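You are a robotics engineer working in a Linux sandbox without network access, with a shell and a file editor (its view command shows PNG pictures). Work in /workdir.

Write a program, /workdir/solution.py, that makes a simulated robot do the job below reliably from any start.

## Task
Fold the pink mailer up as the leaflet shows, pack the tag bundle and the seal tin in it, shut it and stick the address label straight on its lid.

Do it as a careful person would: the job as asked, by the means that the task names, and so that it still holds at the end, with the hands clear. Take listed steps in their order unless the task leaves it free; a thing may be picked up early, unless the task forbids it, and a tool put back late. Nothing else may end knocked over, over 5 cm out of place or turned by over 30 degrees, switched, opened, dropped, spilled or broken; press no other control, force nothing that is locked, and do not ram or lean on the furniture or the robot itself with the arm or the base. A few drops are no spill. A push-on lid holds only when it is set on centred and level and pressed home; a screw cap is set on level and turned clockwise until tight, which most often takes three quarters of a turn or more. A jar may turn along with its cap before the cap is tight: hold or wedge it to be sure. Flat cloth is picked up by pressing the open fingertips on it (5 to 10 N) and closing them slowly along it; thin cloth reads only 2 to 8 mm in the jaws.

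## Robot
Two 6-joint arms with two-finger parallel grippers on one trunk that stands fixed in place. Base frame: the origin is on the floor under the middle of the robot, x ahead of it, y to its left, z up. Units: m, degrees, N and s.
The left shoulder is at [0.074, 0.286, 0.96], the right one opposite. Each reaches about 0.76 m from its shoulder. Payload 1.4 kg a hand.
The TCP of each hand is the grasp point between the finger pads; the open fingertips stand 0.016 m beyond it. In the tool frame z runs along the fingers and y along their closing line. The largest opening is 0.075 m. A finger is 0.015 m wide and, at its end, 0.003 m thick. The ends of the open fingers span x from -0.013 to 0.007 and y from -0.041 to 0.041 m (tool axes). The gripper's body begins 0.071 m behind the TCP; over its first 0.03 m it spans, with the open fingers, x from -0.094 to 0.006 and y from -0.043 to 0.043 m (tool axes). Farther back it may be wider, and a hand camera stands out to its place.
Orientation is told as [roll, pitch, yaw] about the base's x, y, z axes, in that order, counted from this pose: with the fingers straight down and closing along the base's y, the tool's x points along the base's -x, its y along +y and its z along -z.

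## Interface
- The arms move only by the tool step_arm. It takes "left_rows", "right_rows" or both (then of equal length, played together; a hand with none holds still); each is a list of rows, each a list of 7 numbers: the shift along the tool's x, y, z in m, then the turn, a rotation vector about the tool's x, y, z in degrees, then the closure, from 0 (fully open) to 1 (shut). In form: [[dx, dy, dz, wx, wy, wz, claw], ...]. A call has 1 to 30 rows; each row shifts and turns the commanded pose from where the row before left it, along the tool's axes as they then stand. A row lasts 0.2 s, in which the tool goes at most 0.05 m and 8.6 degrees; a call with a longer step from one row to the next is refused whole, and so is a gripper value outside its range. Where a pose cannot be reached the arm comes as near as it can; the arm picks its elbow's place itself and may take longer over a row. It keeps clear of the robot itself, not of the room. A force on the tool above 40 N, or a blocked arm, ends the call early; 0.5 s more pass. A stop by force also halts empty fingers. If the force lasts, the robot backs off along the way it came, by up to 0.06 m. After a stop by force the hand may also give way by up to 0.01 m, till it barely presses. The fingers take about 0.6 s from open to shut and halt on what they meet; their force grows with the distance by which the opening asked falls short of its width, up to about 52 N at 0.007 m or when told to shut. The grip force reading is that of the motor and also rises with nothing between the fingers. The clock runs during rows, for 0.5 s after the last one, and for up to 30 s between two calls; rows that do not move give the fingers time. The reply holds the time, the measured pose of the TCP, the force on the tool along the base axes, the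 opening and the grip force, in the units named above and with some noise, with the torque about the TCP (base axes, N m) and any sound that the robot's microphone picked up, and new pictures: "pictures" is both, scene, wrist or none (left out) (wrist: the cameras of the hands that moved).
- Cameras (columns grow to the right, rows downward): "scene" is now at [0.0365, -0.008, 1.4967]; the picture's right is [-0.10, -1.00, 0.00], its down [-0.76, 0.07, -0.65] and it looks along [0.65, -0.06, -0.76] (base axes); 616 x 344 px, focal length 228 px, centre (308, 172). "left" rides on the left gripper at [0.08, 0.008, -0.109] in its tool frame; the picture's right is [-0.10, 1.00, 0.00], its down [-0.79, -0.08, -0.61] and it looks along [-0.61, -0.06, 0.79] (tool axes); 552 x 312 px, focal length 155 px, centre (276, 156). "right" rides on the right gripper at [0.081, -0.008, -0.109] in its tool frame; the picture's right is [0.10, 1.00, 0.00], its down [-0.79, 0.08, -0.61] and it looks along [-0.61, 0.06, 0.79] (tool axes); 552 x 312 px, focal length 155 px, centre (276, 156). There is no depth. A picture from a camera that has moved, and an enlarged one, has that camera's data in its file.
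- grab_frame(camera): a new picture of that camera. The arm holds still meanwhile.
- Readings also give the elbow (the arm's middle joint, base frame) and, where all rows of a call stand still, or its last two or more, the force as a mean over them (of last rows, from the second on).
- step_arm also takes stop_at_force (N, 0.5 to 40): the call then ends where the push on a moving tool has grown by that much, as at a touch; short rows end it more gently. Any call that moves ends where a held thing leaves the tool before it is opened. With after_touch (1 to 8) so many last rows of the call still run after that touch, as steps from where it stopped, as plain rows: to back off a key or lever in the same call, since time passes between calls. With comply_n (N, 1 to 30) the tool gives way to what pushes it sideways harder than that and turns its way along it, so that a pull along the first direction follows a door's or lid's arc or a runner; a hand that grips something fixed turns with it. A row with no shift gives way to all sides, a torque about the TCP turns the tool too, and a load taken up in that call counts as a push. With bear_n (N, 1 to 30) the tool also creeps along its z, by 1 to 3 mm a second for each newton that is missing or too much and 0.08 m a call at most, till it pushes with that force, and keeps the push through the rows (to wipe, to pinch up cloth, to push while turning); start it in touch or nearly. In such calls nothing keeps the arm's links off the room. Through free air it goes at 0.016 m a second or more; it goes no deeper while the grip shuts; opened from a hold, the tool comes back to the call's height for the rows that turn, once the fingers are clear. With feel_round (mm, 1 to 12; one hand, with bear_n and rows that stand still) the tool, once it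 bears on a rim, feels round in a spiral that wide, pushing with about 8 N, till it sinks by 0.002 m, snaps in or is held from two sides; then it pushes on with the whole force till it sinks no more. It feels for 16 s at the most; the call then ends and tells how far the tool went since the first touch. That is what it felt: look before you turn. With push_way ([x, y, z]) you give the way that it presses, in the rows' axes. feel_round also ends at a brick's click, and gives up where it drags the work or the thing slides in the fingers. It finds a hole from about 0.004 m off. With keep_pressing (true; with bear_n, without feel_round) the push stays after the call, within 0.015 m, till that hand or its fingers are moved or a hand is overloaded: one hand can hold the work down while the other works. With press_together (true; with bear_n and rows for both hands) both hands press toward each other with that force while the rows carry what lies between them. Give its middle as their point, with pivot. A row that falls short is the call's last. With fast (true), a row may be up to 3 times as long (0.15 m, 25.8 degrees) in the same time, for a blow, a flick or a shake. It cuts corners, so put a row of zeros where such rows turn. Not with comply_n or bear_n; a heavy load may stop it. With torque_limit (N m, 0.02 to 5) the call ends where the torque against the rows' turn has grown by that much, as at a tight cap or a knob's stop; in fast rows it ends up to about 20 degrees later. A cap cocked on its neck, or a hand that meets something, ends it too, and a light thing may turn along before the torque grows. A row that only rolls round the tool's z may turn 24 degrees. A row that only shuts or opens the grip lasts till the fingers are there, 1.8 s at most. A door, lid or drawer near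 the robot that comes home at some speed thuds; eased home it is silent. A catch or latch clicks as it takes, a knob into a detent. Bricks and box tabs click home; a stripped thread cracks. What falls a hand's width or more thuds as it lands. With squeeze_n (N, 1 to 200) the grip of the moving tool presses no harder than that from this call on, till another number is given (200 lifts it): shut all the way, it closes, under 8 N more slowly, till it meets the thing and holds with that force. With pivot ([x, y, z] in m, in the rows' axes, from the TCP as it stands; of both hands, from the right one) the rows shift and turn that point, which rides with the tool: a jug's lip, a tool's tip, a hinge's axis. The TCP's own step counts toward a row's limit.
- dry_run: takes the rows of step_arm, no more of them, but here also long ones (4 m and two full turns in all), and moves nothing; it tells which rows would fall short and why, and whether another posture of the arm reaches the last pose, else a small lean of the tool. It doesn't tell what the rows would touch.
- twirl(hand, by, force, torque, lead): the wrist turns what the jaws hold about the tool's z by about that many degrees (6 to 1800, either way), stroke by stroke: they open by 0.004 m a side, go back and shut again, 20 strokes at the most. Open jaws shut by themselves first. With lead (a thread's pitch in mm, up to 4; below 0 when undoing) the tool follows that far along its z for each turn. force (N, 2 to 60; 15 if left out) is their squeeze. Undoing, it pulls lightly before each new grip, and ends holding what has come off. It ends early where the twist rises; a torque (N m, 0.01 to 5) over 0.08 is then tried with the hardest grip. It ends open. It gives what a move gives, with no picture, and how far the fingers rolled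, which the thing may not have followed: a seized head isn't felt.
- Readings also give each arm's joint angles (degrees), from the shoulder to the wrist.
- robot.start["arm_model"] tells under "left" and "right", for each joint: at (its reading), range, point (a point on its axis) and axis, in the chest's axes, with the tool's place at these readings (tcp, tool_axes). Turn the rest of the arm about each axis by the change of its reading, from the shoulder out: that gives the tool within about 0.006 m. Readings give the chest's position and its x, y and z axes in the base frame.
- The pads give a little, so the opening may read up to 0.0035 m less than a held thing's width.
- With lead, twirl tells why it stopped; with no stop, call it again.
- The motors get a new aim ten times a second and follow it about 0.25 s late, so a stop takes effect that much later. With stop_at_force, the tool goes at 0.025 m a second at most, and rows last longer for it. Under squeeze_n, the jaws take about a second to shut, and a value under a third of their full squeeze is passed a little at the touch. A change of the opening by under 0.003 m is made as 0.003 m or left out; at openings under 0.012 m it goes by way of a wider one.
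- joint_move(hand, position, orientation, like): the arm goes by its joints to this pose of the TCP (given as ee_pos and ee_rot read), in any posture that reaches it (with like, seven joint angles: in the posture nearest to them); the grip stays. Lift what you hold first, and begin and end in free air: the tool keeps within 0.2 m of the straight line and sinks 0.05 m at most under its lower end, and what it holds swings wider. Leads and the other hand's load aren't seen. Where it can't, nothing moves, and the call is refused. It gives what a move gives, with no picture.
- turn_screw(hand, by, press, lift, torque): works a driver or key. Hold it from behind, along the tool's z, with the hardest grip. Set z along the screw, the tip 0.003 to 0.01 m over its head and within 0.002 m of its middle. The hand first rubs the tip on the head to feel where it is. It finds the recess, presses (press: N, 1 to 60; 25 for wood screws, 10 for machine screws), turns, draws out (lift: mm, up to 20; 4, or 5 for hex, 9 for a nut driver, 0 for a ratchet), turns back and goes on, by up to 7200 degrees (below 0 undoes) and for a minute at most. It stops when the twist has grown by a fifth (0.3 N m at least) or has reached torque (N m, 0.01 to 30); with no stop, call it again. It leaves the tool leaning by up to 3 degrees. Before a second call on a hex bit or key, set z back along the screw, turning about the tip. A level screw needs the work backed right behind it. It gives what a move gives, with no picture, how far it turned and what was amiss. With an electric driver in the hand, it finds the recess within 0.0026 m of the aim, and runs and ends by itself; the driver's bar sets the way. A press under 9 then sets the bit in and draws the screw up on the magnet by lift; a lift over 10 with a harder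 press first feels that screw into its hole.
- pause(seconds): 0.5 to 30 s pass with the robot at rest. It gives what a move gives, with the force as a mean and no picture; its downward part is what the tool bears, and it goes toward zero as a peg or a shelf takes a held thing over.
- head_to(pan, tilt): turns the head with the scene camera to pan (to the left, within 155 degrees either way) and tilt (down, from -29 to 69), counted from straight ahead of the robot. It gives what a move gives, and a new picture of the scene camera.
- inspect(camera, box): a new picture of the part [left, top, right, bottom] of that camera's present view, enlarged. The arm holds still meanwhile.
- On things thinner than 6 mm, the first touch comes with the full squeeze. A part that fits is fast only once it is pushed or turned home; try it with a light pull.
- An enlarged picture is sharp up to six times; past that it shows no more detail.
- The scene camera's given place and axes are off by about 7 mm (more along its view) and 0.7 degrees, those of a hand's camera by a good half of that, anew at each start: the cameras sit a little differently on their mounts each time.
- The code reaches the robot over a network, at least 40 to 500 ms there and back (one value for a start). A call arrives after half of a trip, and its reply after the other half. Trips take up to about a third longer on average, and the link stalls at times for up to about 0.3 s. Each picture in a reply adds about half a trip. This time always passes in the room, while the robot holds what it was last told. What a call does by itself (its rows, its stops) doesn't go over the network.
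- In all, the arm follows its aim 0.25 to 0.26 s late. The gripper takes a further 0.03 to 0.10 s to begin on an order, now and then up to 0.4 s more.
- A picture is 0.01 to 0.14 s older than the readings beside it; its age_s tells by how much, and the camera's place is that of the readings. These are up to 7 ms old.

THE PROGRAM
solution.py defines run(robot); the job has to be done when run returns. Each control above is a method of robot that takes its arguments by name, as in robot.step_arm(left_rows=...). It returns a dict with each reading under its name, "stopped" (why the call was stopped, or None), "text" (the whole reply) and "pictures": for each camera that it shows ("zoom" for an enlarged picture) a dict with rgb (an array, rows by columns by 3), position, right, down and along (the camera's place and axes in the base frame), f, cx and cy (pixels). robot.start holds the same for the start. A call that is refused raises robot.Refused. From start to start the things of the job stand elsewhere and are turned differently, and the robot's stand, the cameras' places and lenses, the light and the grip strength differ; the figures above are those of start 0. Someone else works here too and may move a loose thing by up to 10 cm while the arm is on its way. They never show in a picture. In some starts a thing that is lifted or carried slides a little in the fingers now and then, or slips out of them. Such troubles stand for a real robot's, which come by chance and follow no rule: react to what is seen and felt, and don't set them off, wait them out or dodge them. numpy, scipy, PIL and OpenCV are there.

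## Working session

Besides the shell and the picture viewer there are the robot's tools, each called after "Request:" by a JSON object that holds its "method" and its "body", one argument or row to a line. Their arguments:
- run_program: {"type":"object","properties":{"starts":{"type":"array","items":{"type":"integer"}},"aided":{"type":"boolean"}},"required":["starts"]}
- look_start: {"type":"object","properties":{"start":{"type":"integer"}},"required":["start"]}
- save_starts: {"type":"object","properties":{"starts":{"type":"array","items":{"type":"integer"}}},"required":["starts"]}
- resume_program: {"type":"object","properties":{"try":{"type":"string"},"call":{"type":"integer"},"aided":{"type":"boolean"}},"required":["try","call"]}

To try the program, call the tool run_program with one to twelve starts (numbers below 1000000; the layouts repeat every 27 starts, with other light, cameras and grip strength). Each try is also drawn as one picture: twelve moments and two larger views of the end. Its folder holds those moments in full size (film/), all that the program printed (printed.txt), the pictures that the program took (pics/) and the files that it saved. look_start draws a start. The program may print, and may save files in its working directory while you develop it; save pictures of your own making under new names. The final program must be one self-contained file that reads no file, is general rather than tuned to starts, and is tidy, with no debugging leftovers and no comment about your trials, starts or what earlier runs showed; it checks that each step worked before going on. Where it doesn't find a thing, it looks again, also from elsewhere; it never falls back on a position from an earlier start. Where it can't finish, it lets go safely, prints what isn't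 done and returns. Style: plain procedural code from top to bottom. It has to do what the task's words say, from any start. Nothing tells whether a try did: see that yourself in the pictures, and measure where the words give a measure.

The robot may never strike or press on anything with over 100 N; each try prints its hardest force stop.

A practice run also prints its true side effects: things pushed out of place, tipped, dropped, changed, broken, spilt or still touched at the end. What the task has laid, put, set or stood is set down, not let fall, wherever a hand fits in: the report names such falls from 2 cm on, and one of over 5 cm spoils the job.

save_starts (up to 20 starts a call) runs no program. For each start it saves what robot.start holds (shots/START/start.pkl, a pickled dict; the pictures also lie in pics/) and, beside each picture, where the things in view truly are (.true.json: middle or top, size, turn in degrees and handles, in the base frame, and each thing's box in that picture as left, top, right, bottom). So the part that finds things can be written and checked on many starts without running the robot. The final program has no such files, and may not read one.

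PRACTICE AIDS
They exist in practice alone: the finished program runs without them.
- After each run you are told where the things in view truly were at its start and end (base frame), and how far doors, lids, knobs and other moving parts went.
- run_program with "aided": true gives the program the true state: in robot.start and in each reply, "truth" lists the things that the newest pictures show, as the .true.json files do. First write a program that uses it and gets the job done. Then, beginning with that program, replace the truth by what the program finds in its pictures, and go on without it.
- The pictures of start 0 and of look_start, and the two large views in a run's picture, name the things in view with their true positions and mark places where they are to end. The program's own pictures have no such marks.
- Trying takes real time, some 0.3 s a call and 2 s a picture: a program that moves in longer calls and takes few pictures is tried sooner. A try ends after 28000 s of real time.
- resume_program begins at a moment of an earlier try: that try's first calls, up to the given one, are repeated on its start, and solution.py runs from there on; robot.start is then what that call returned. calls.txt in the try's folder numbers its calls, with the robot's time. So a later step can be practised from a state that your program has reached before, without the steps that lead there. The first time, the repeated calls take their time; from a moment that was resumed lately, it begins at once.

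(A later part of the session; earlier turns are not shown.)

Request:
{"method": "run_program", "body": {
  "starts": [0],
  "aided": true
}}

```text
start 0: the program crashed; ended at 0 s after 1 calls; force stops 0; side effects: none; picture: runs/004_start0/film.png
truly, at the start (base frame, m): pink mailer middle [0.428, 0.124, 0.751], turned -103.0 degrees; tag bundle middle [0.436, -0.348, 0.768], turned -18.0 degrees; pink mailer inside top [0.432, 0.123, 0.752], turned -103.0 degrees; seal tin middle [0.412, -0.421, 0.767], turned -18.0 degrees; address label middle [0.464, -0.262, 0.834], turned -18.0 degrees; pink mailer right front ear middle [0.322, 0.038, 0.751], turned to -0.0 degrees (shut 90.0, open 0.0); pink mailer front wall middle [0.345, 0.143, 0.751], turned to 0.0 degrees (shut 90.0, open 0.0); pink mailer right outer wall middle [0.401, 0.012, 0.751], turned to -0.0 degrees (shut 90.0, open 0.0); pink mailer right wall top middle [0.394, -0.019, 0.751], turned to 0.0 degrees (shut 90.0, open 0.0); pink mailer right inner wall middle [0.387, -0.049, 0.751], turned to 0.0 degrees (shut 90.0, open 0.0); pink mailer right back ear middle [0.484, -0.001, 0.751], turned to 0.0 degrees (shut 90.0, open 0.0); pink mailer left front ear middle [0.371, 0.248, 0.751], turned to -0.0 degrees (shut 90.0, open 0.0); pink mailer back wall middle [0.511, 0.104, 0.751], turned to -0.0 degrees (shut 90.0, open 0.0); pink mailer left outer wall middle [0.454, 0.236, 0.751], turned to -0.0 degrees (shut 90.0, open 0.0); pink mailer left wall top middle [0.461, 0.266, 0.751], turned to 0.0 degrees (shut 90.0, open 0.0); label feeder middle [0.476, -0.223, 0.796], turned -18.0 degrees
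truly, at the end (base frame, m): pink mailer middle [0.428, 0.124, 0.751], turned -103.0 degrees; tag bundle middle [0.436, -0.348, 0.768], turned -18.0 degrees; pink mailer inside top [0.432, 0.123, 0.752], turned -103.0 degrees; seal tin middle [0.412, -0.421, 0.767], turned -18.0 degrees; address label middle [0.464, -0.262, 0.834], turned -18.0 degrees; pink mailer right front ear middle [0.322, 0.038, 0.751], turned to -0.0 degrees (shut 90.0, open 0.0); pink mailer front wall middle [0.345, 0.143, 0.751], turned to 0.0 degrees (shut 90.0, open 0.0); pink mailer right outer wall middle [0.401, 0.012, 0.751], turned to -0.0 degrees (shut 90.0, open 0.0); pink mailer right wall top middle [0.394, -0.019, 0.751], turned to 0.0 degrees (shut 90.0, open 0.0); pink mailer right inner wall middle [0.387, -0.049, 0.751], turned to 0.0 degrees (shut 90.0, open 0.0); pink mailer right back ear middle [0.484, -0.001, 0.751], turned to 0.0 degrees (shut 90.0, open 0.0); pink mailer left front ear middle [0.371, 0.248, 0.751], turned to -0.0 degrees (shut 90.0, open 0.0); pink mailer back wall middle [0.511, 0.104, 0.751], turned to -0.0 degrees (shut 90.0, open 0.0); pink mailer left outer wall middle [0.454, 0.236, 0.751], turned to -0.0 degrees (shut 90.0, open 0.0); pink mailer left wall top middle [0.461, 0.266, 0.751], turned to 0.0 degrees (shut 90.0, open 0.0); label feeder middle [0.476, -0.223, 0.796], turned -18.0 degrees
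truly, parts that move: pink mailer right front ear turns from 90 (shut) to 0 (open) degrees: -0 at the start, -0 to -0 on the way, -0 at the end; pink mailer front wall turns from 90 (shut) to 0 (open) degrees: 0 at the start, 0 to 0 on the way, 0 at the end; pink mailer right outer wall turns from 90 (shut) to 0 (open) degrees: -0 at the start, -0 to -0 on the way, -0 at the end; pink mailer right wall top turns from 90 (shut) to 0 (open) degrees: 0 at the start, 0 to 0 on the way, 0 at the end; pink mailer right inner wall turns from 90 (shut) to 0 (open) degrees: 0 at the start, 0 to 0 on the way, 0 at the end; pink mailer right back ear turns from 90 (shut) to 0 (open) degrees: 0 at the start, 0 to 0 on the way, 0 at the end; pink mailer left front ear turns from 90 (shut) to 0 (open) degrees: -0 at the start, -0 to -0 on the way, -0 at the end; pink mailer back wall turns from 90 (shut) to 0 (open) degrees: -0 at the start, -0 to -0 on the way, -0 at the end
['Refused', 'start']
dict_keys(['stopped', 'text', 't', 'left_ee_pos', 'left_ee_rot', 'left_ft_force', 'left_torque', 'left_finger_gap', 'left_grasp_force', 'left_joint angles', 'left_elbow', 'right_ee_pos', 'right_ee_rot', 'right_ft_force', 'right_torque', 'right_finger_gap', 'right_grasp_force', 'right_joint angles', 'right_elbow', 'chest position', 'chest axes', 'head pan, tilt', 'truth', 'pictures', 'arm_model'])
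Traceback (most recent call last):
  File "solution.py", line 6, in run
    r=robot.joint_move(hand='left',position=[0.2,0.55,1.05],orientation=[0,0,0]); print(r['text']); print(r.keys())
Refused: it found no way there; nothing moved
```

```bash
cd /workdir; mkdir -p dev; cat > solution.py <<'E'
import numpy as np, pickle
from PIL import Image
from scipy.spatial.transform import Rotation as Rot
R0=np.diag([-1.,1,-1])
def pose(r,h):
    return np.array(r[h+'_ee_pos']), Rot.from_euler('xyz',r[h+'_ee_rot'],degrees=True).as_matrix()@R0
def run(robot):
    r=robot.start
    rows={}
    for h,s in (('left',1),('right',-1)):
        p,R=pose(r,h)
        d=R.T@(np.array([0.3,0.55*s,1.05])-p)
        rows[h+'_rows']=[[*(d/14),0,0,0,0]]*14
    r=robot.step_arm(**rows); print(r['text']); print(r.keys())
    r=robot.head_to(pan=0,tilt=50); print(r['text'])
    for t in r['truth']: print(t)
    p=r['pictures']['scene']
    def proj(X):
        d=np.array(X)-p['position']; z=d@np.array(p['along'])
        return p['cx']+p['f']*(d@np.array(p['right']))/z, p['cy']+p['f']*(d@np.array(p['down']))/z
    T={t['name']:t for t in r['truth']}
    def z(X,w):
        u,v=proj(X); h=w*344/616
        b=[int(max(0,u-w)),int(max(0,v-h)),int(min(616,u+w)),int(min(344,v+h))]
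        q=robot.inspect(camera='scene',box=b); print(b,q['text'],{k:(v.shape if k=='rgb' else v) for k,v in q['pictures']['zoom'].items()})
    z([0.47,0.12,0.75],90)
    z(T['address label']['centre'],52)
    z(T['tag bundle']['centre'],52)
    for b in ([130,95,270,175],[130,100,200,140],[185,100,255,140],[130,130,200,170],[185,130,255,170]):
        robot.inspect(camera='scene',box=b)
E
```

```text
(no output)
```

Request:
{"method": "run_program", "body": {
  "starts": [0],
  "aided": true
}}

```text
start 0: the program ran to its end; ended at 6 s after 10 calls; force stops 0; side effects: none; picture: runs/005_start0/film.png
truly, at the start (base frame, m): pink mailer middle [0.428, 0.124, 0.751], turned -103.0 degrees; tag bundle middle [0.436, -0.348, 0.768], turned -18.0 degrees; pink mailer inside top [0.432, 0.123, 0.752], turned -103.0 degrees; seal tin middle [0.412, -0.421, 0.767], turned -18.0 degrees; address label middle [0.464, -0.262, 0.834], turned -18.0 degrees; pink mailer right front ear middle [0.322, 0.038, 0.751], turned to -0.0 degrees (shut 90.0, open 0.0); pink mailer front wall middle [0.345, 0.143, 0.751], turned to 0.0 degrees (shut 90.0, open 0.0); pink mailer right outer wall middle [0.401, 0.012, 0.751], turned to -0.0 degrees (shut 90.0, open 0.0); pink mailer right wall top middle [0.394, -0.019, 0.751], turned to 0.0 degrees (shut 90.0, open 0.0); pink mailer right inner wall middle [0.387, -0.049, 0.751], turned to 0.0 degrees (shut 90.0, open 0.0); pink mailer right back ear middle [0.484, -0.001, 0.751], turned to 0.0 degrees (shut 90.0, open 0.0); pink mailer left front ear middle [0.371, 0.248, 0.751], turned to -0.0 degrees (shut 90.0, open 0.0); pink mailer back wall middle [0.511, 0.104, 0.751], turned to -0.0 degrees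 (shut 90.0, open 0.0); pink mailer left outer wall middle [0.454, 0.236, 0.751], turned to -0.0 degrees (shut 90.0, open 0.0); pink mailer left wall top middle [0.461, 0.266, 0.751], turned to 0.0 degrees (shut 90.0, open 0.0); label feeder middle [0.476, -0.223, 0.796], turned -18.0 degrees
truly, at the end (base frame, m): pink mailer middle [0.428, 0.124, 0.751], turned -103.0 degrees; tag bundle middle [0.436, -0.348, 0.768], turned -18.0 degrees; pink mailer inside top [0.432, 0.123, 0.752], turned -103.0 degrees; seal tin middle [0.412, -0.421, 0.767], turned -18.0 degrees; address label middle [0.464, -0.262, 0.834], turned -18.0 degrees; pink mailer left front ear middle [0.371, 0.248, 0.751], turned to -0.0 degrees (shut 90.0, open 0.0); pink mailer left inner wall middle [0.468, 0.296, 0.751], turned to 0.0 degrees (shut 90.0, open 0.0); pink mailer left wall top middle [0.461, 0.266, 0.751], turned to 0.0 degrees (shut 90.0, open 0.0); pink mailer left outer wall middle [0.454, 0.236, 0.751], turned to -0.0 degrees (shut 90.0, open 0.0); pink mailer front wall middle [0.345, 0.143, 0.751], turned to 0.0 degrees (shut 90.0, open 0.0); pink mailer left back ear middle [0.534, 0.21, 0.751], turned to 0.0 degrees (shut 90.0, open 0.0); pink mailer right front ear middle [0.322, 0.038, 0.751], turned to -0.0 degrees (shut 90.0, open 0.0); swap goods board middle [0.45, -0.305, 0.754], turned -18.0 degrees; pink mailer back wall middle [0.511, 0.104, 0.751], turned to -0.0 degrees (shut 90.0, open 0.0); pink mailer right outer wall middle [0.401, 0.012, 0.751], turned to -0.0 degrees (shut 90.0, open 0.0)
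truly, parts that move: pink mailer right front ear turns from 90 (shut) to 0 (open) degrees: -0 at the start, -0 to -0 on the way, -0 at the end; pink mailer front wall turns from 90 (shut) to 0 (open) degrees: 0 at the start, 0 to 0 on the way, 0 at the end; pink mailer right outer wall turns from 90 (shut) to 0 (open) degrees: -0 at the start, -0 to -0 on the way, -0 at the end; pink mailer right wall top turns from 90 (shut) to 0 (open) degrees: 0 at the start, 0 to 0 on the way, 0 at the end; pink mailer right inner wall turns from 90 (shut) to 0 (open) degrees: 0 at the start, 0 to 0 on the way, 0 at the end; pink mailer right back ear turns from 90 (shut) to 0 (open) degrees: 0 at the start, 0 to 0 on the way, 0 at the end; pink mailer left front ear turns from 90 (shut) to 0 (open) degrees: -0 at the start, -0 to -0 on the way, -0 at the end; pink mailer back wall turns from 90 (shut) to 0 (open) degrees: -0 at the start, -0 to -0 on the way, -0 at the end
': [0.97, -0.23, 0.0], 'pivot': [0.461, 0.264, 0.751], 'now': 0.0, 'shut_open': [90.0, 0.0]}
{'name': 'pink mailer left outer wall', 'centre': [0.454, 0.236, 0.751], 'moves': 'turns', 'axis': [0.97, -0.23, 0.0], 'pivot': [0.447, 0.207, 0.751], 'now': -0.0, 'shut_open': [90.0, 0.0]}
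{'name': 'pink mailer front wall', 'centre': [0.345, 0.143, 0.751], 'moves': 'turns', 'axis': [0.23, 0.97, 0.0], 'pivot': [0.373, 0.137, 0.751], 'now': 0.0, 'shut_open': [90.0, 0.0]}
{'name': 'pink mailer left back ear', 'centre': [0.534, 0.21, 0.751], 'handles': [[0.534, 0.229, 0.751]], 'moves': 'turns', 'axis': [0.97, -0.23, 0.0], 'pivot': [0.53, 0.185, 0.751], 'now': 0.0, 'shut_open': [90.0, 0.0]}
{'name': 'pink mailer right front ear', 'centre': [0.322, 0.038, 0.751], 'handles': [[0.321, 0.018, 0.751]], 'moves': 'turns', 'axis': [-0.97, 0.23, 0.0], 'pivot': [0.325, 0.062, 0.751], 'now': -0.0, 'shut_open': [90.0, 0.0]}
{'name': 'swap goods board', 'centre': [0.45, -0.305, 0.754], 'size': [0.17, 0.32, 0.009], 'yaw': -18.0, 'tilt': 0, 'foot_top_z': [0.75, 0.759]}
{'name': 'pink mailer back wall', 'centre': [0.511, 0.104, 0.751], 'moves': 'turns', 'axis': [-0.23, -0.97, 0.0], 'pivot': [0.482, 0.111, 0.751], 'now': -0.0, 'shut_open': [90.0, 0.0]}
{'name': 'pink mailer right outer wall', 'centre': [0.401, 0.012, 0.751], 'moves': 'turns', 'axis': [-0.97, 0.23, 0.0], 'pivot': [0.408, 0.04, 0.751], 'now': -0.0, 'shut_open': [90.0, 0.0]}
[185, 160, 365, 261] 3.41 times; it has an f, cx and cy of its own {'position': array([ 3.6200e-02, -1.0000e-04,  1.4958e+00]), 'right': array([-5.e-04, -1.e+00,  0.e+00]), 'down': array([-7.668e-01,  4.000e-04, -6.419e-01]), 'along': array([ 6.419e-01, -3.000e-04, -7.668e-01]), 'f': 777.1, 'cx': 420.4, 'cy': 40.9, 'age_s': 0.044, 'rgb': (344, 616, 3)}
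[332, 171, 436, 229] 5.92 times; it has an f, cx and cy of its own {'position': array([ 3.6200e-02, -1.0000e-04,  1.4958e+00]), 'right': array([-5.e-04, -1.e+00,  0.e+00]), 'down': array([-7.668e-01,  4.000e-04, -6.419e-01]), 'along': array([ 6.419e-01, -3.000e-04, -7.668e-01]), 'f': 1351.4, 'cx': -142.2, 'cy': 6.2, 'age_s': 0.04, 'rgb': (344, 616, 3)}
[353, 187, 457, 245] 5.92 times; it has an f, cx and cy of its own {'position': array([ 3.6200e-02, -1.0000e-04,  1.4958e+00]), 'right': array([-5.e-04, -1.e+00,  0.e+00]), 'down': array([-7.668e-01,  4.000e-04, -6.419e-01]), 'along': array([ 6.419e-01, -3.000e-04, -7.668e-01]), 'f': 1351.4, 'cx': -266.5, 'cy': -88.6, 'age_s': 0.05, 'rgb': (344, 616, 3)}
```

```bash
cd /workdir; ls -R runs/005_start0; cat runs/005_start0/printed.txt | cut -c1-330 | head -70; cat runs/005_start0/calls.txt
```

```text
runs/005_start0:
calls.txt
film
film.png
pics
printed.txt
solution.py

runs/005_start0/film:
00_0s.png
01_0s.png
02_0s.png
03_4s.png
04_4s.png
05_4s.png
06_4s.png
07_4s.png
08_4s.png
09_6s.png
10_6s.png
11_6s.png

runs/005_start0/pics:
000_left.json
000_left.png
000_right.json
000_right.png
000_scene.json
000_scene.png
002_scene.json
002_scene.png
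003_zoom.json
003_zoom.png
004_zoom.json
004_zoom.png
005_zoom.json
005_zoom.png
006_zoom.json
006_zoom.png
007_zoom.json
007_zoom.png
008_zoom.json
008_zoom.png
009_zoom.json
009_zoom.png
010_zoom.json
010_zoom.png
t: 2.2
left_ee_pos: [0.2876, 0.3331, 1.0295]
left_ee_rot: [0.4, -1.1, -0.1]
left_ft_force: [-4.0, -2.0, -3.0]
left_torque: [0.06, -0.08, 0.07]
left_finger_gap: 0.0751
left_grasp_force: 0.1
left_joint angles: [-6.8, 0.2, 0.0, 92.9, 85.7, 90.2, -6.9]
left_elbow: [0.0811, 0.302, 1.2239]
right_ee_pos: [0.2557, -0.5276, 1.0316]
right_ee_rot: [-1.3, -0.5, -0.1]
right_ft_force: [-2.1, 1.4, -1.1]
right_torque: [0.0, -0.05, -0.01]
right_finger_gap: 0.0751
right_grasp_force: 0.1
right_joint angles: [-43.2, 12.9, 0.0, 78.4, 87.5, 90.6, -43.1]
right_elbow: [0.117, -0.3541, 1.217]
right hand out of reach, approached as far as the arm can: row 8 (row 8: joint 4 at its end (1 is at the shoulder); short by 0.008 m and 0.0 degrees)
left joints allow a turn about the tool's z of: [110.0, -130.0]
right joints allow a turn about the tool's z of: [20.0, -70.0]
chest position: [0.0001, 0.0002, 0.96]
chest axes: [[1.0, 0.0, 0.0], [0.0, 1.0, 0.0], [0.0, 0.0, 1.0]]
head pan, tilt: [-5.5, 49.4]
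dict_keys(['stopped', 'text', 't', 'left_ee_pos', 'left_ee_rot', 'left_ft_force', 'left_torque', 'left_finger_gap', 'left_grasp_force', 'left_joint angles', 'left_elbow', 'right_ee_pos', 'right_ee_rot', 'right_ft_force', 'right_torque', 'right_finger_gap', 'right_grasp_force', 'right_joint angles', 'right_elbow', 'right hand out
t: 3.5
left_ee_pos: [0.2876, 0.3333, 1.0296]
left_ee_rot: [0.4, -1.1, 0.0]
left_ft_force: [-3.5, -1.9, -3.5]
left_torque: [0.1, -0.03, 0.06]
left_finger_gap: 0.0751
left_grasp_force: 0.2
left_joint angles: [-6.8, 0.2, 0.0, 92.9, 85.8, 90.3, -6.9]
left_elbow: [0.0811, 0.302, 1.2239]
right_ee_pos: [0.2557, -0.5276, 1.0316]
right_ee_rot: [-1.3, -0.5, -0.1]
right_ft_force: [-2.6, 2.1, -1.9]
right_torque: [-0.01, -0.04, 0.05]
right_finger_gap: 0.0751
right_grasp_force: 0.0
right_joint angles: [-43.2, 12.9, 0.0, 78.4, 87.5, 90.6, -43.1]
right_elbow: [0.1181, -0.354, 1.2171]
chest position: [0.0001, 0.0002, 0.96]
chest axes: [[1.0, 0.0, 0.0], [0.0, 1.0, 0.0], [0.0, 0.0, 1.0]]
head pan, tilt: [0.0, 50.1]
{'name': 'pink mailer', 'centre': [0.428, 0.124, 0.751], 'size': [0.171, 0.112, 0.002], 'yaw': -103.0, 'tilt': 0, 'foot_top_z': [0.75, 0.752]}
{'name': 'tag bundle', 'centre': [0.436, -0.348, 0.768], 'size': [0.076, 0.042, 0.017], 'yaw': -18.0, 'tilt': 0, 'foot_top_z': [0.759, 0.776]}
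{'name': 'pink mailer inside', 'top': [0.432, 0.123, 0.752], 'size': [0.132, 0.086], 'yaw': -103.0}
{'name': 'seal tin', 'centre': [0.412, -0.421, 0.767], 'size': [0.05, 0.05, 0.017], 'yaw': -18.0, 'tilt': 0, 'foot_top_z': [0.759, 0.776]}
{'name': 'address label', 'centre': [0.464, -0.262, 0.834], 'size': [0.06, 0.085, 0.0], 'yaw': -18.0, 'tilt': 0, 'foot_top_z': [0.833, 0.835]}
{'name': 'pink mailer left front ear', 'centre': [0.371, 0.248, 0.751], 'handles': [[0.38, 0.266, 0.751]], 'moves': 'turns', 'axis': [0.97, -0.23, 0.0], 'pivot': [0.364, 0.224, 0.751], 'now': -0.0, 'shut_open': [90.0, 0.0]}
{'name': 'pink mailer left inner wall', 'centre': [0.468, 0.296, 0.751], 'handles': [[0.473, 0.316, 0.751]], 'moves': 'turns', 'axis': [0.97, -0.23, 0.0], 'pivot': [0.462, 0.268, 0.751], 'now': 0.0, 'shut_open': [90.0, 0.0]}
{'name': 'pink mailer left wall top', 'centre': [0.461, 0.266, 0.751], 'moves': 'turns', 'axis': [0.97, -0.23, 0.0], 'pivot': [0.461, 0.264, 0.751], 'now': 0.0, 'shut_open': [90.0, 0.0]}
{'name': 'pink mailer left outer wall', 'centre': [0.454, 0.236, 0.751], 'moves': 'turns', 'axis': [0.97, -0.23, 0.0], 'pivot': [0.447, 0.207, 0.751], 'now': -0.0, 'shut_open': [90.0, 0.0]}
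{'name': 'pink mailer front wall', 'centre': [0.345, 0.143, 0.751], 'moves': 'turns', 'axis': [0.23, 0.97, 0.0], 'pivot': [0.373, 0.137, 0.751], 'now': 0.0, 'shut_open': [90.0, 0.0]}
{'name': 'pink mailer left back ear', 'centre': [0.534, 0.21, 0.751], 'handles': [[0.534, 0.229, 0.751]], 'moves': 'turns', 'axis': [0.97, -0.23, 0.0], 'pivot': [0.53, 0.185, 0.751], 'now': 0.0, 'shut_open': [90.0, 0.0]}
{'name': 'pink mailer right front ear', 'centre': [0.322, 0.038, 0.751], 'handles': [[0.321, 0.018, 0.751]], 'moves': 'turns', 'axis': [-0.97, 0.23, 0.0], 'pivot': [0.325, 0.062, 0.751], 'now': -0.0, 'shut_open': [90.0, 0.0]}
{'name': 'swap goods board', 'centre': [0.45, -0.305, 0.754], 'size': [0.17, 0.32, 0.009], 'yaw': -18.0, 'tilt': 0, 'foot_top_z': [0.75, 0.759]}
{'name': 'pink mailer back wall', 'centre': [0.511, 0.104, 0.751], 'moves': 'turns', 'axis': [-0.23, -0.97, 0.0], 'pivot': [0.482, 0.111, 0.751], 'now': -0.0, 'shut_open': [90.0, 0.0]}
{'name': 'pink mailer right outer wall', 'centre': [0.401, 0.012, 0.751], 'moves': 'turns', 'axis': [-0.97, 0.23, 0.0], 'pivot': [0.408, 0.04, 0.751], 'now': -0.0, 'shut_open': [90.0, 0.0]}
[185, 160, 365, 261] 3.41 times; it has an f, cx and cy of its own {'position': array([ 3.6200e-02, -1.0000e-04,  1.4958e+00]), 'right': array([-5.e-04, -1.e+00,  0.e+00]), 'down': array([-7.668e-01,  4.000e-04, -6.419e-01]), 'along': array([ 6.419e-01, -3.000e-04, -7.668e-01]), 'f': 777.1, 'cx': 420.4, 'cy': 40.9, 'age_s': 0.04
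[332, 171, 436, 229] 5.92 times; it has an f, cx and cy of its own {'position': array([ 3.6200e-02, -1.0000e-04,  1.4958e+00]), 'right': array([-5.e-04, -1.e+00,  0.e+00]), 'down': array([-7.668e-01,  4.000e-04, -6.419e-01]), 'along': array([ 6.419e-01, -3.000e-04, -7.668e-01]), 'f': 1351.4, 'cx': -142.2, 'cy': 6.2, 'age_s': 0.0
[353, 187, 457, 245] 5.92 times; it has an f, cx and cy of its own {'position': array([ 3.6200e-02, -1.0000e-04,  1.4958e+00]), 'right': array([-5.e-04, -1.e+00,  0.e+00]), 'down': array([-7.668e-01,  4.000e-04, -6.419e-01]), 'along': array([ 6.419e-01, -3.000e-04, -7.668e-01]), 'f': 1351.4, 'cx': -266.5, 'cy': -88.6, 'age_s': 0
1 2.2 s step_arm
2 3.5 s head_to
3 3.9 s inspect
4 4.2 s inspect
5 4.5 s inspect
6 4.8 s inspect
7 5.1 s inspect
8 5.5 s inspect
9 5.8 s inspect
10 6.1 s inspect
```

View /workdir/runs/005_start0/film.png

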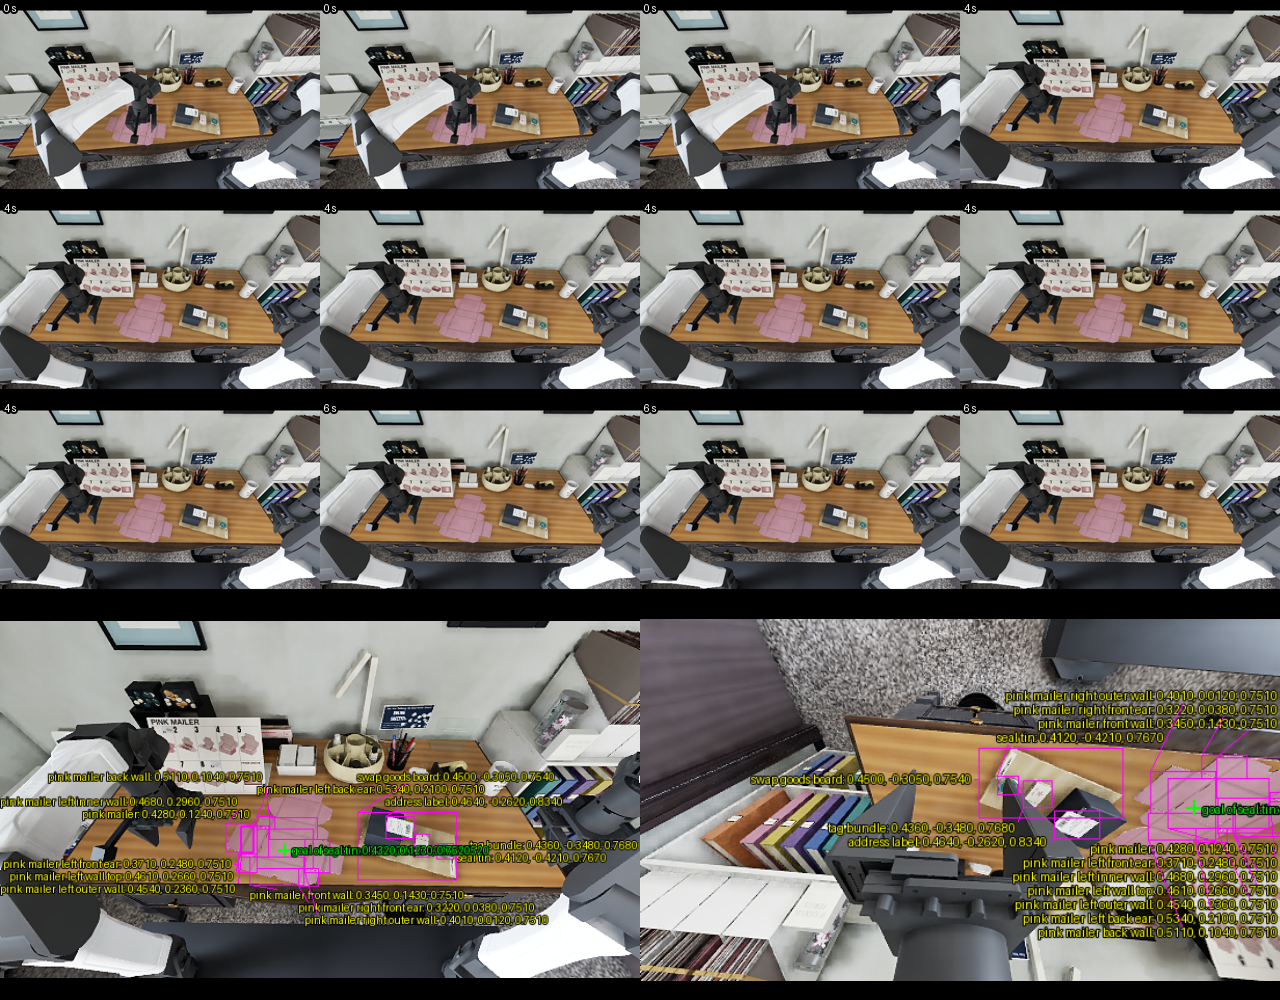

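```bash
cd /workdir; cat > dev/mont.py <<'E'
import sys
from PIL import Image, ImageDraw
def mont(files,out,cols=2,scale=1.0):
    ims=[Image.open(f).convert('RGB') for f in files]
    w=max(i.width for i in ims); h=max(i.height for i in ims)
    w=int(w*scale);h=int(h*scale)
    rows=(len(ims)+cols-1)//cols
    M=Image.new('RGB',(w*cols,h*rows))
    for k,(i,f) in enumerate(zip(ims,files)):
        i=i.resize((int(i.width*scale),int(i.height*scale)),Image.LANCZOS)
        d=ImageDraw.Draw(i); t=f.split('/')[-1][:-4]; d.rectangle([0,0,6*len(t)+4,11],fill='black'); d.text((2,0),t,fill='yellow')
        M.paste(i,((k%cols)*w,(k//cols)*h))
    M.save(out)
if __name__=='__main__':
    mont(sys.argv[3:],'/tmp/m.png',int(sys.argv[1]),float(sys.argv[2]))
E
python3 dev/mont.py 2 1.2 runs/005_start0/pics/00[3-9]_zoom.png runs/005_start0/pics/010_zoom.png
```

```text
(no output)
```

View /tmp/m.png

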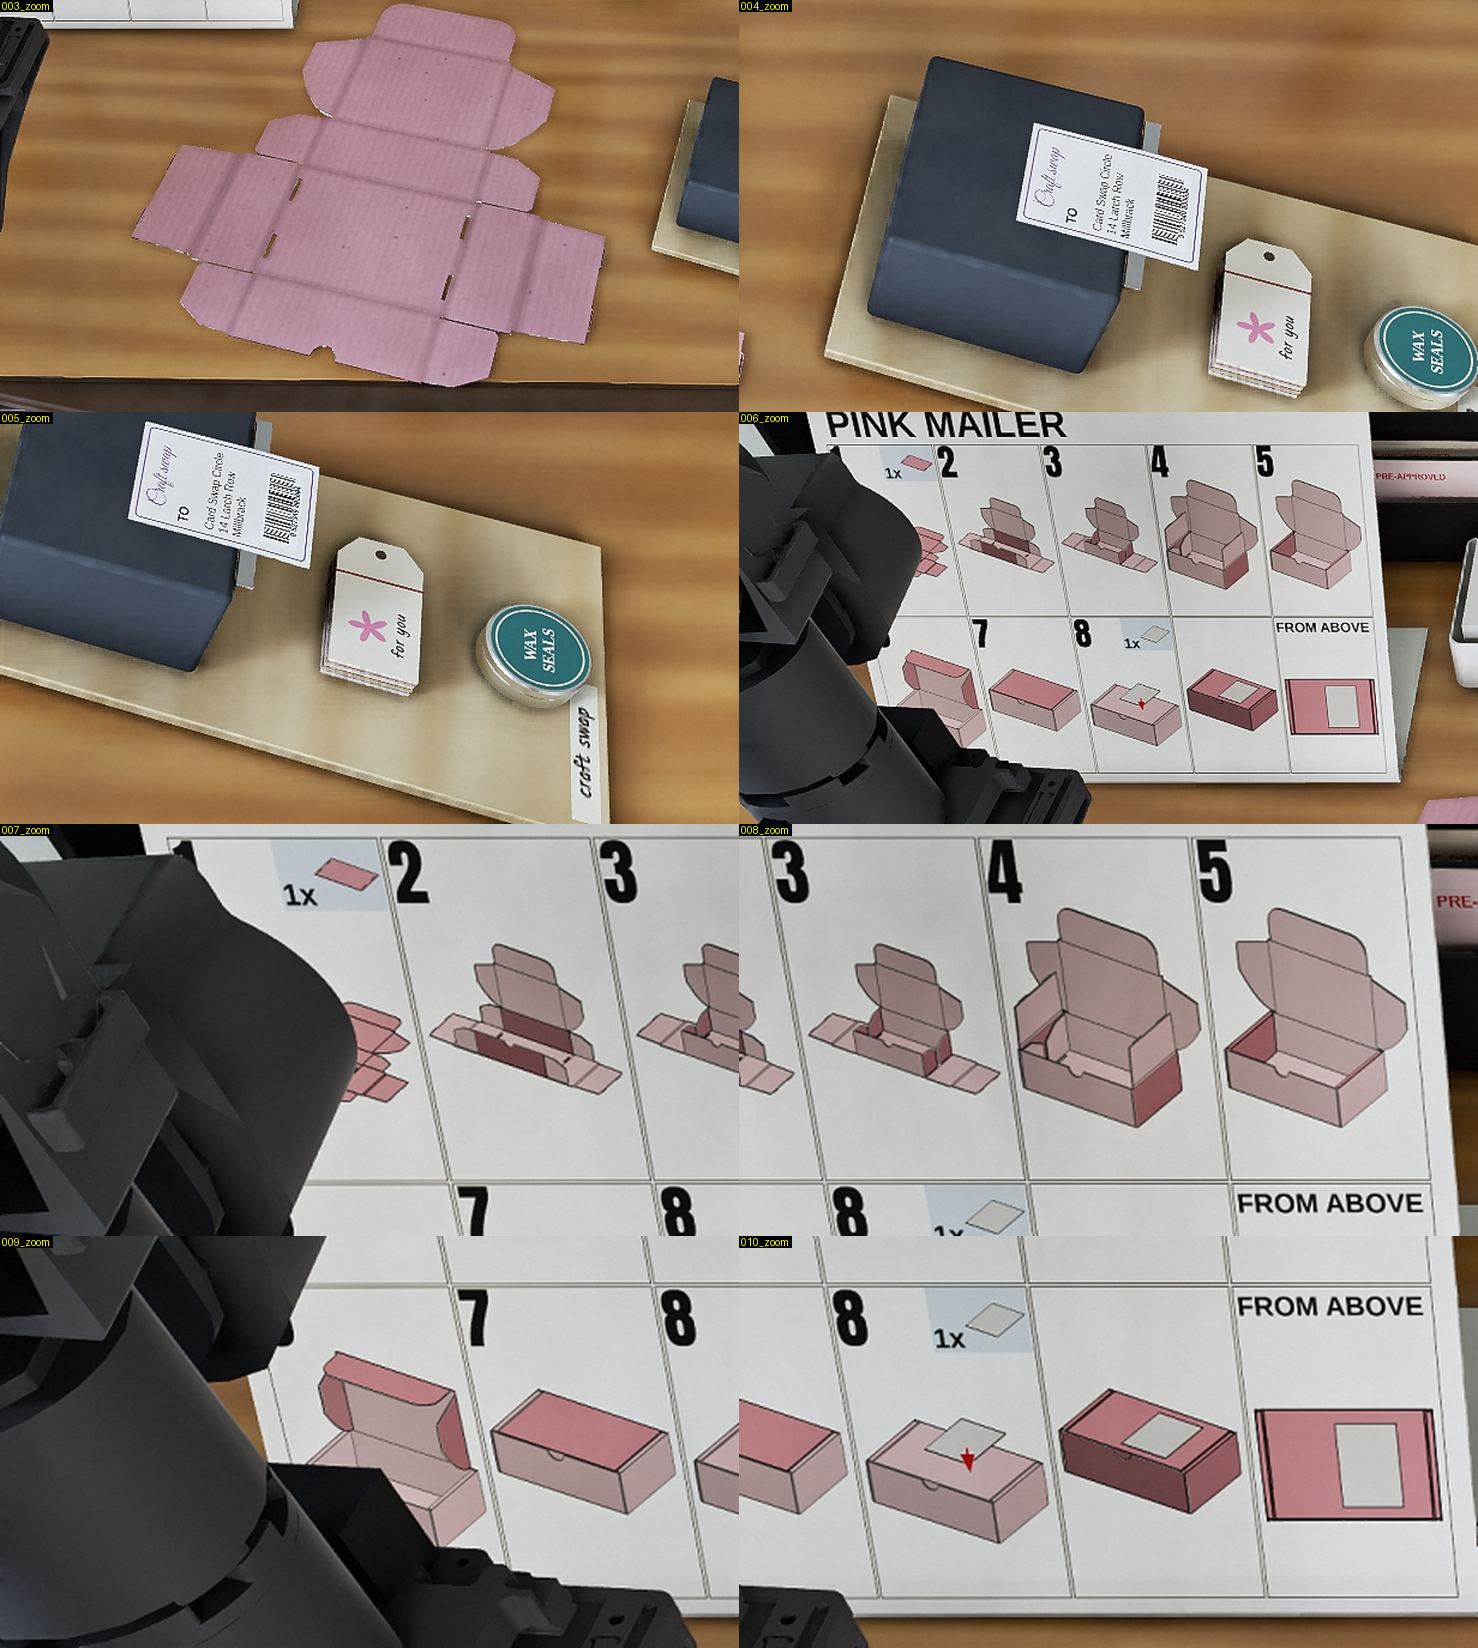

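```bash
cd /workdir; python3 -m pip list 2>/dev/null; which gcc g++ cc; cat > /tmp/rect.py <<'E'
import json,numpy as np,cv2
from PIL import Image
c=json.load(open('runs/005_start0/pics/003_zoom.json')); im=np.array(Image.open('runs/005_start0/pics/003_zoom.png').convert('RGB'))
yaw=np.radians(-103); o=np.array([0.428,0.124,0.752])
s=0.0004
X,Y=np.meshgrid(np.arange(-0.24,0.24,s),np.arange(0.31,-0.14,-s))
P=o+X[...,None]*np.array([np.cos(yaw),np.sin(yaw),0])+Y[...,None]*np.array([-np.sin(yaw),np.cos(yaw),0])
d=P-np.array(c['position']); z=d@np.array(c['along'])
u=c['cx']+c['f']*(d@np.array(c['right']))/z-0.5; v=c['cy']+c['f']*(d@np.array(c['down']))/z-0.5
out=cv2.remap(im,u.astype('f4'),v.astype('f4'),cv2.INTER_CUBIC)
for x in np.arange(-0.2,0.21,0.05):
    k=int(round((x+0.24)/s)); out[::4,k]=(0,0,255); cv2.putText(out,'%.2f'%x,(k,12),0,0.4,(255,255,0))
for y in np.arange(-0.1,0.31,0.05):
    k=int(round((0.31-y)/s)); out[k,::4]=(0,0,255); cv2.putText(out,'%.2f'%y,(0,k),0,0.4,(255,255,0))
Image.fromarray(out).save('/tmp/m.png')
E
python3 /tmp/rect.py
cat > /tmp/l2.py <<'E'
import json,numpy as np,collections
D=collections.defaultdict(list)
for i in range(29):
    T={}
    for c in ['scene','left','right']:
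        for t in json.load(open(f'shots/{i}/pics/000_{c}.true.json'))['things']: T[t['name']]=t
    m=T['pink mailer']; y=np.radians(m['yaw']); R=np.array([[np.cos(y),-np.sin(y),0],[np.sin(y),np.cos(y),0],[0,0,1]])
    for n,t in T.items():
        if n.startswith('pink mailer ') and 'pivot' in t:
            D[n].append(np.r_[(np.array(t['pivot'])-m['centre'])@R,(np.array(t['centre'])-m['centre'])@R,np.array(t['axis'])@R,t['shut_open']])
np.set_printoptions(precision=4,suppress=True,linewidth=200)
for n,v in D.items(): print(n,len(v),np.mean(v,0))
E
python3 /tmp/l2.py
```

```text
pink mailer right front ear 28 [ 0.0835 -0.0856  0.      0.1081 -0.0834  0.     -0.0001 -0.9995  0.     90.      0.    ]
pink mailer front wall 29 [ 0.     -0.056   0.      0.0001 -0.0846  0.     -0.9996  0.      0.     90.      0.    ]
pink mailer right outer wall 28 [ 0.086  -0.0001  0.      0.1151  0.      0.     -0.0001 -0.9995  0.     90.      0.    ]
pink mailer right wall top 27 [ 0.1439 -0.      0.      0.1465 -0.0002  0.      0.0002 -0.9995  0.     90.      0.    ]
pink mailer right inner wall 25 [ 0.1487 -0.0002  0.      0.1773 -0.0003  0.     -0.0006 -0.9993  0.     90.      0.    ]
pink mailer right back ear 25 [ 0.0836  0.0855  0.      0.1082  0.0834  0.     -0.0002 -0.9996  0.     90.      0.    ]
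pink mailer left front ear 27 [-0.0833 -0.0854  0.     -0.108  -0.0834  0.      0.0001  0.9997  0.     90.      0.    ]
pink mailer back wall 28 [ 0.0002  0.0559  0.      0.0003  0.0851  0.      0.9998 -0.0001  0.     90.      0.    ]
pink mailer left outer wall 26 [-0.0856  0.0001  0.     -0.115  -0.      0.     -0.0002  0.9997  0.     90.      0.    ]
pink mailer left wall top 20 [-0.1438  0.0001  0.     -0.1461  0.      0.     -0.0005  0.9995  0.     90.      0.    ]
pink mailer left inner wall 10 [-0.1484  0.0001  0.     -0.1771  0.0001  0.     -0.0002  1.0001  0.     90.      0.    ]
pink mailer left back ear 9 [-0.0831  0.0856  0.     -0.1078  0.0834  0.     -0.0014  1.      0.     90.      0.    ]
pink mailer right lid wing 10 [ 0.0779  0.1682  0.      0.0995  0.1706  0.     -0.0008 -1.0002  0.     90.      0.    ]
pink mailer lid 6 [ 0.0003  0.1138  0.      0.0002  0.1687  0.      1.0006  0.0011  0.     90.      0.    ]
pink mailer tuck flap 2 [ 0.0006  0.2234  0.      0.0006  0.2494  0.      0.9998 -0.0025  0.     90.      0.    ]
pink mailer left lid wing 1 [-0.0775  0.1678  0.     -0.0994  0.1703  0.     -0.0001  1.0024  0.     90.      0.    ]which: no gcc in (/usr/local/sbin:/usr/local/bin:/usr/sbin:/usr/bin:/sbin:/bin)
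which: no g++ in (/usr/local/sbin:/usr/local/bin:/usr/sbin:/usr/bin:/sbin:/bin)
which: no cc in (/usr/local/sbin:/usr/local/bin:/usr/sbin:/usr/bin:/sbin:/bin)
```

View /tmp/m.png

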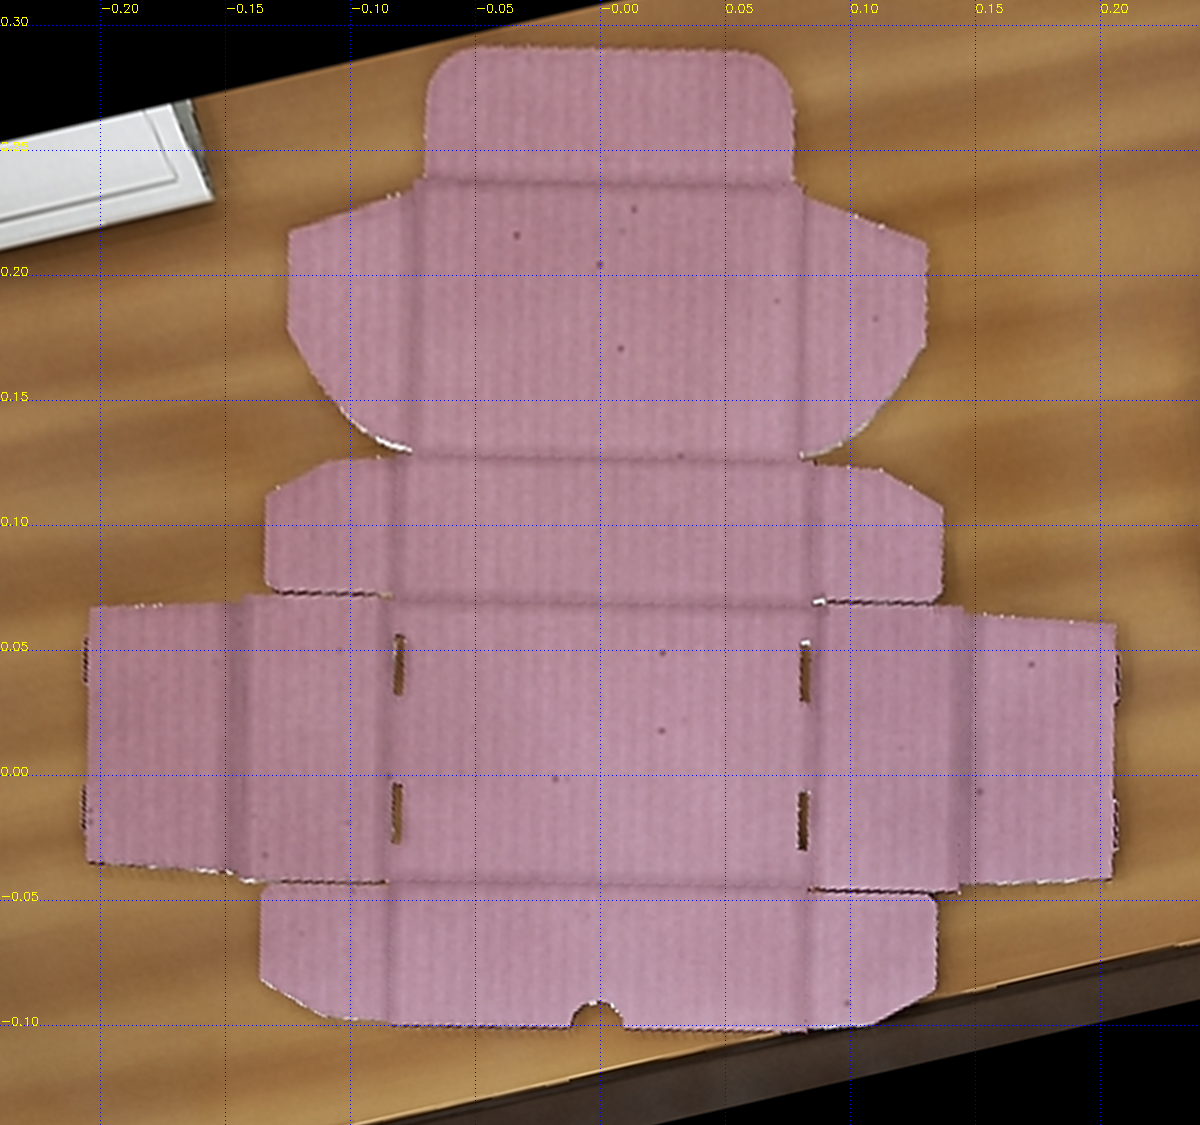

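```bash
cd /workdir; python3 -c "
import matplotlib" ; python3 -c "
import cv2,scipy,numpy;print(cv2.__version__,scipy.__version__,numpy.__version__)"; python3 dev/mont.py 3 0.9 $(for i in 2 3 4 6 7 10 11 12 16 17 22 26; do cp shots/$i/pics/000_scene.png /tmp/s$i.png; echo /tmp/s$i.png; done)
```

```text
4.12.0 1.16.1 2.3.5Traceback (most recent call last):
  File "<string>", line 2, in <module>
    import matplotlib
ModuleNotFoundError: No module named 'matplotlib'
```

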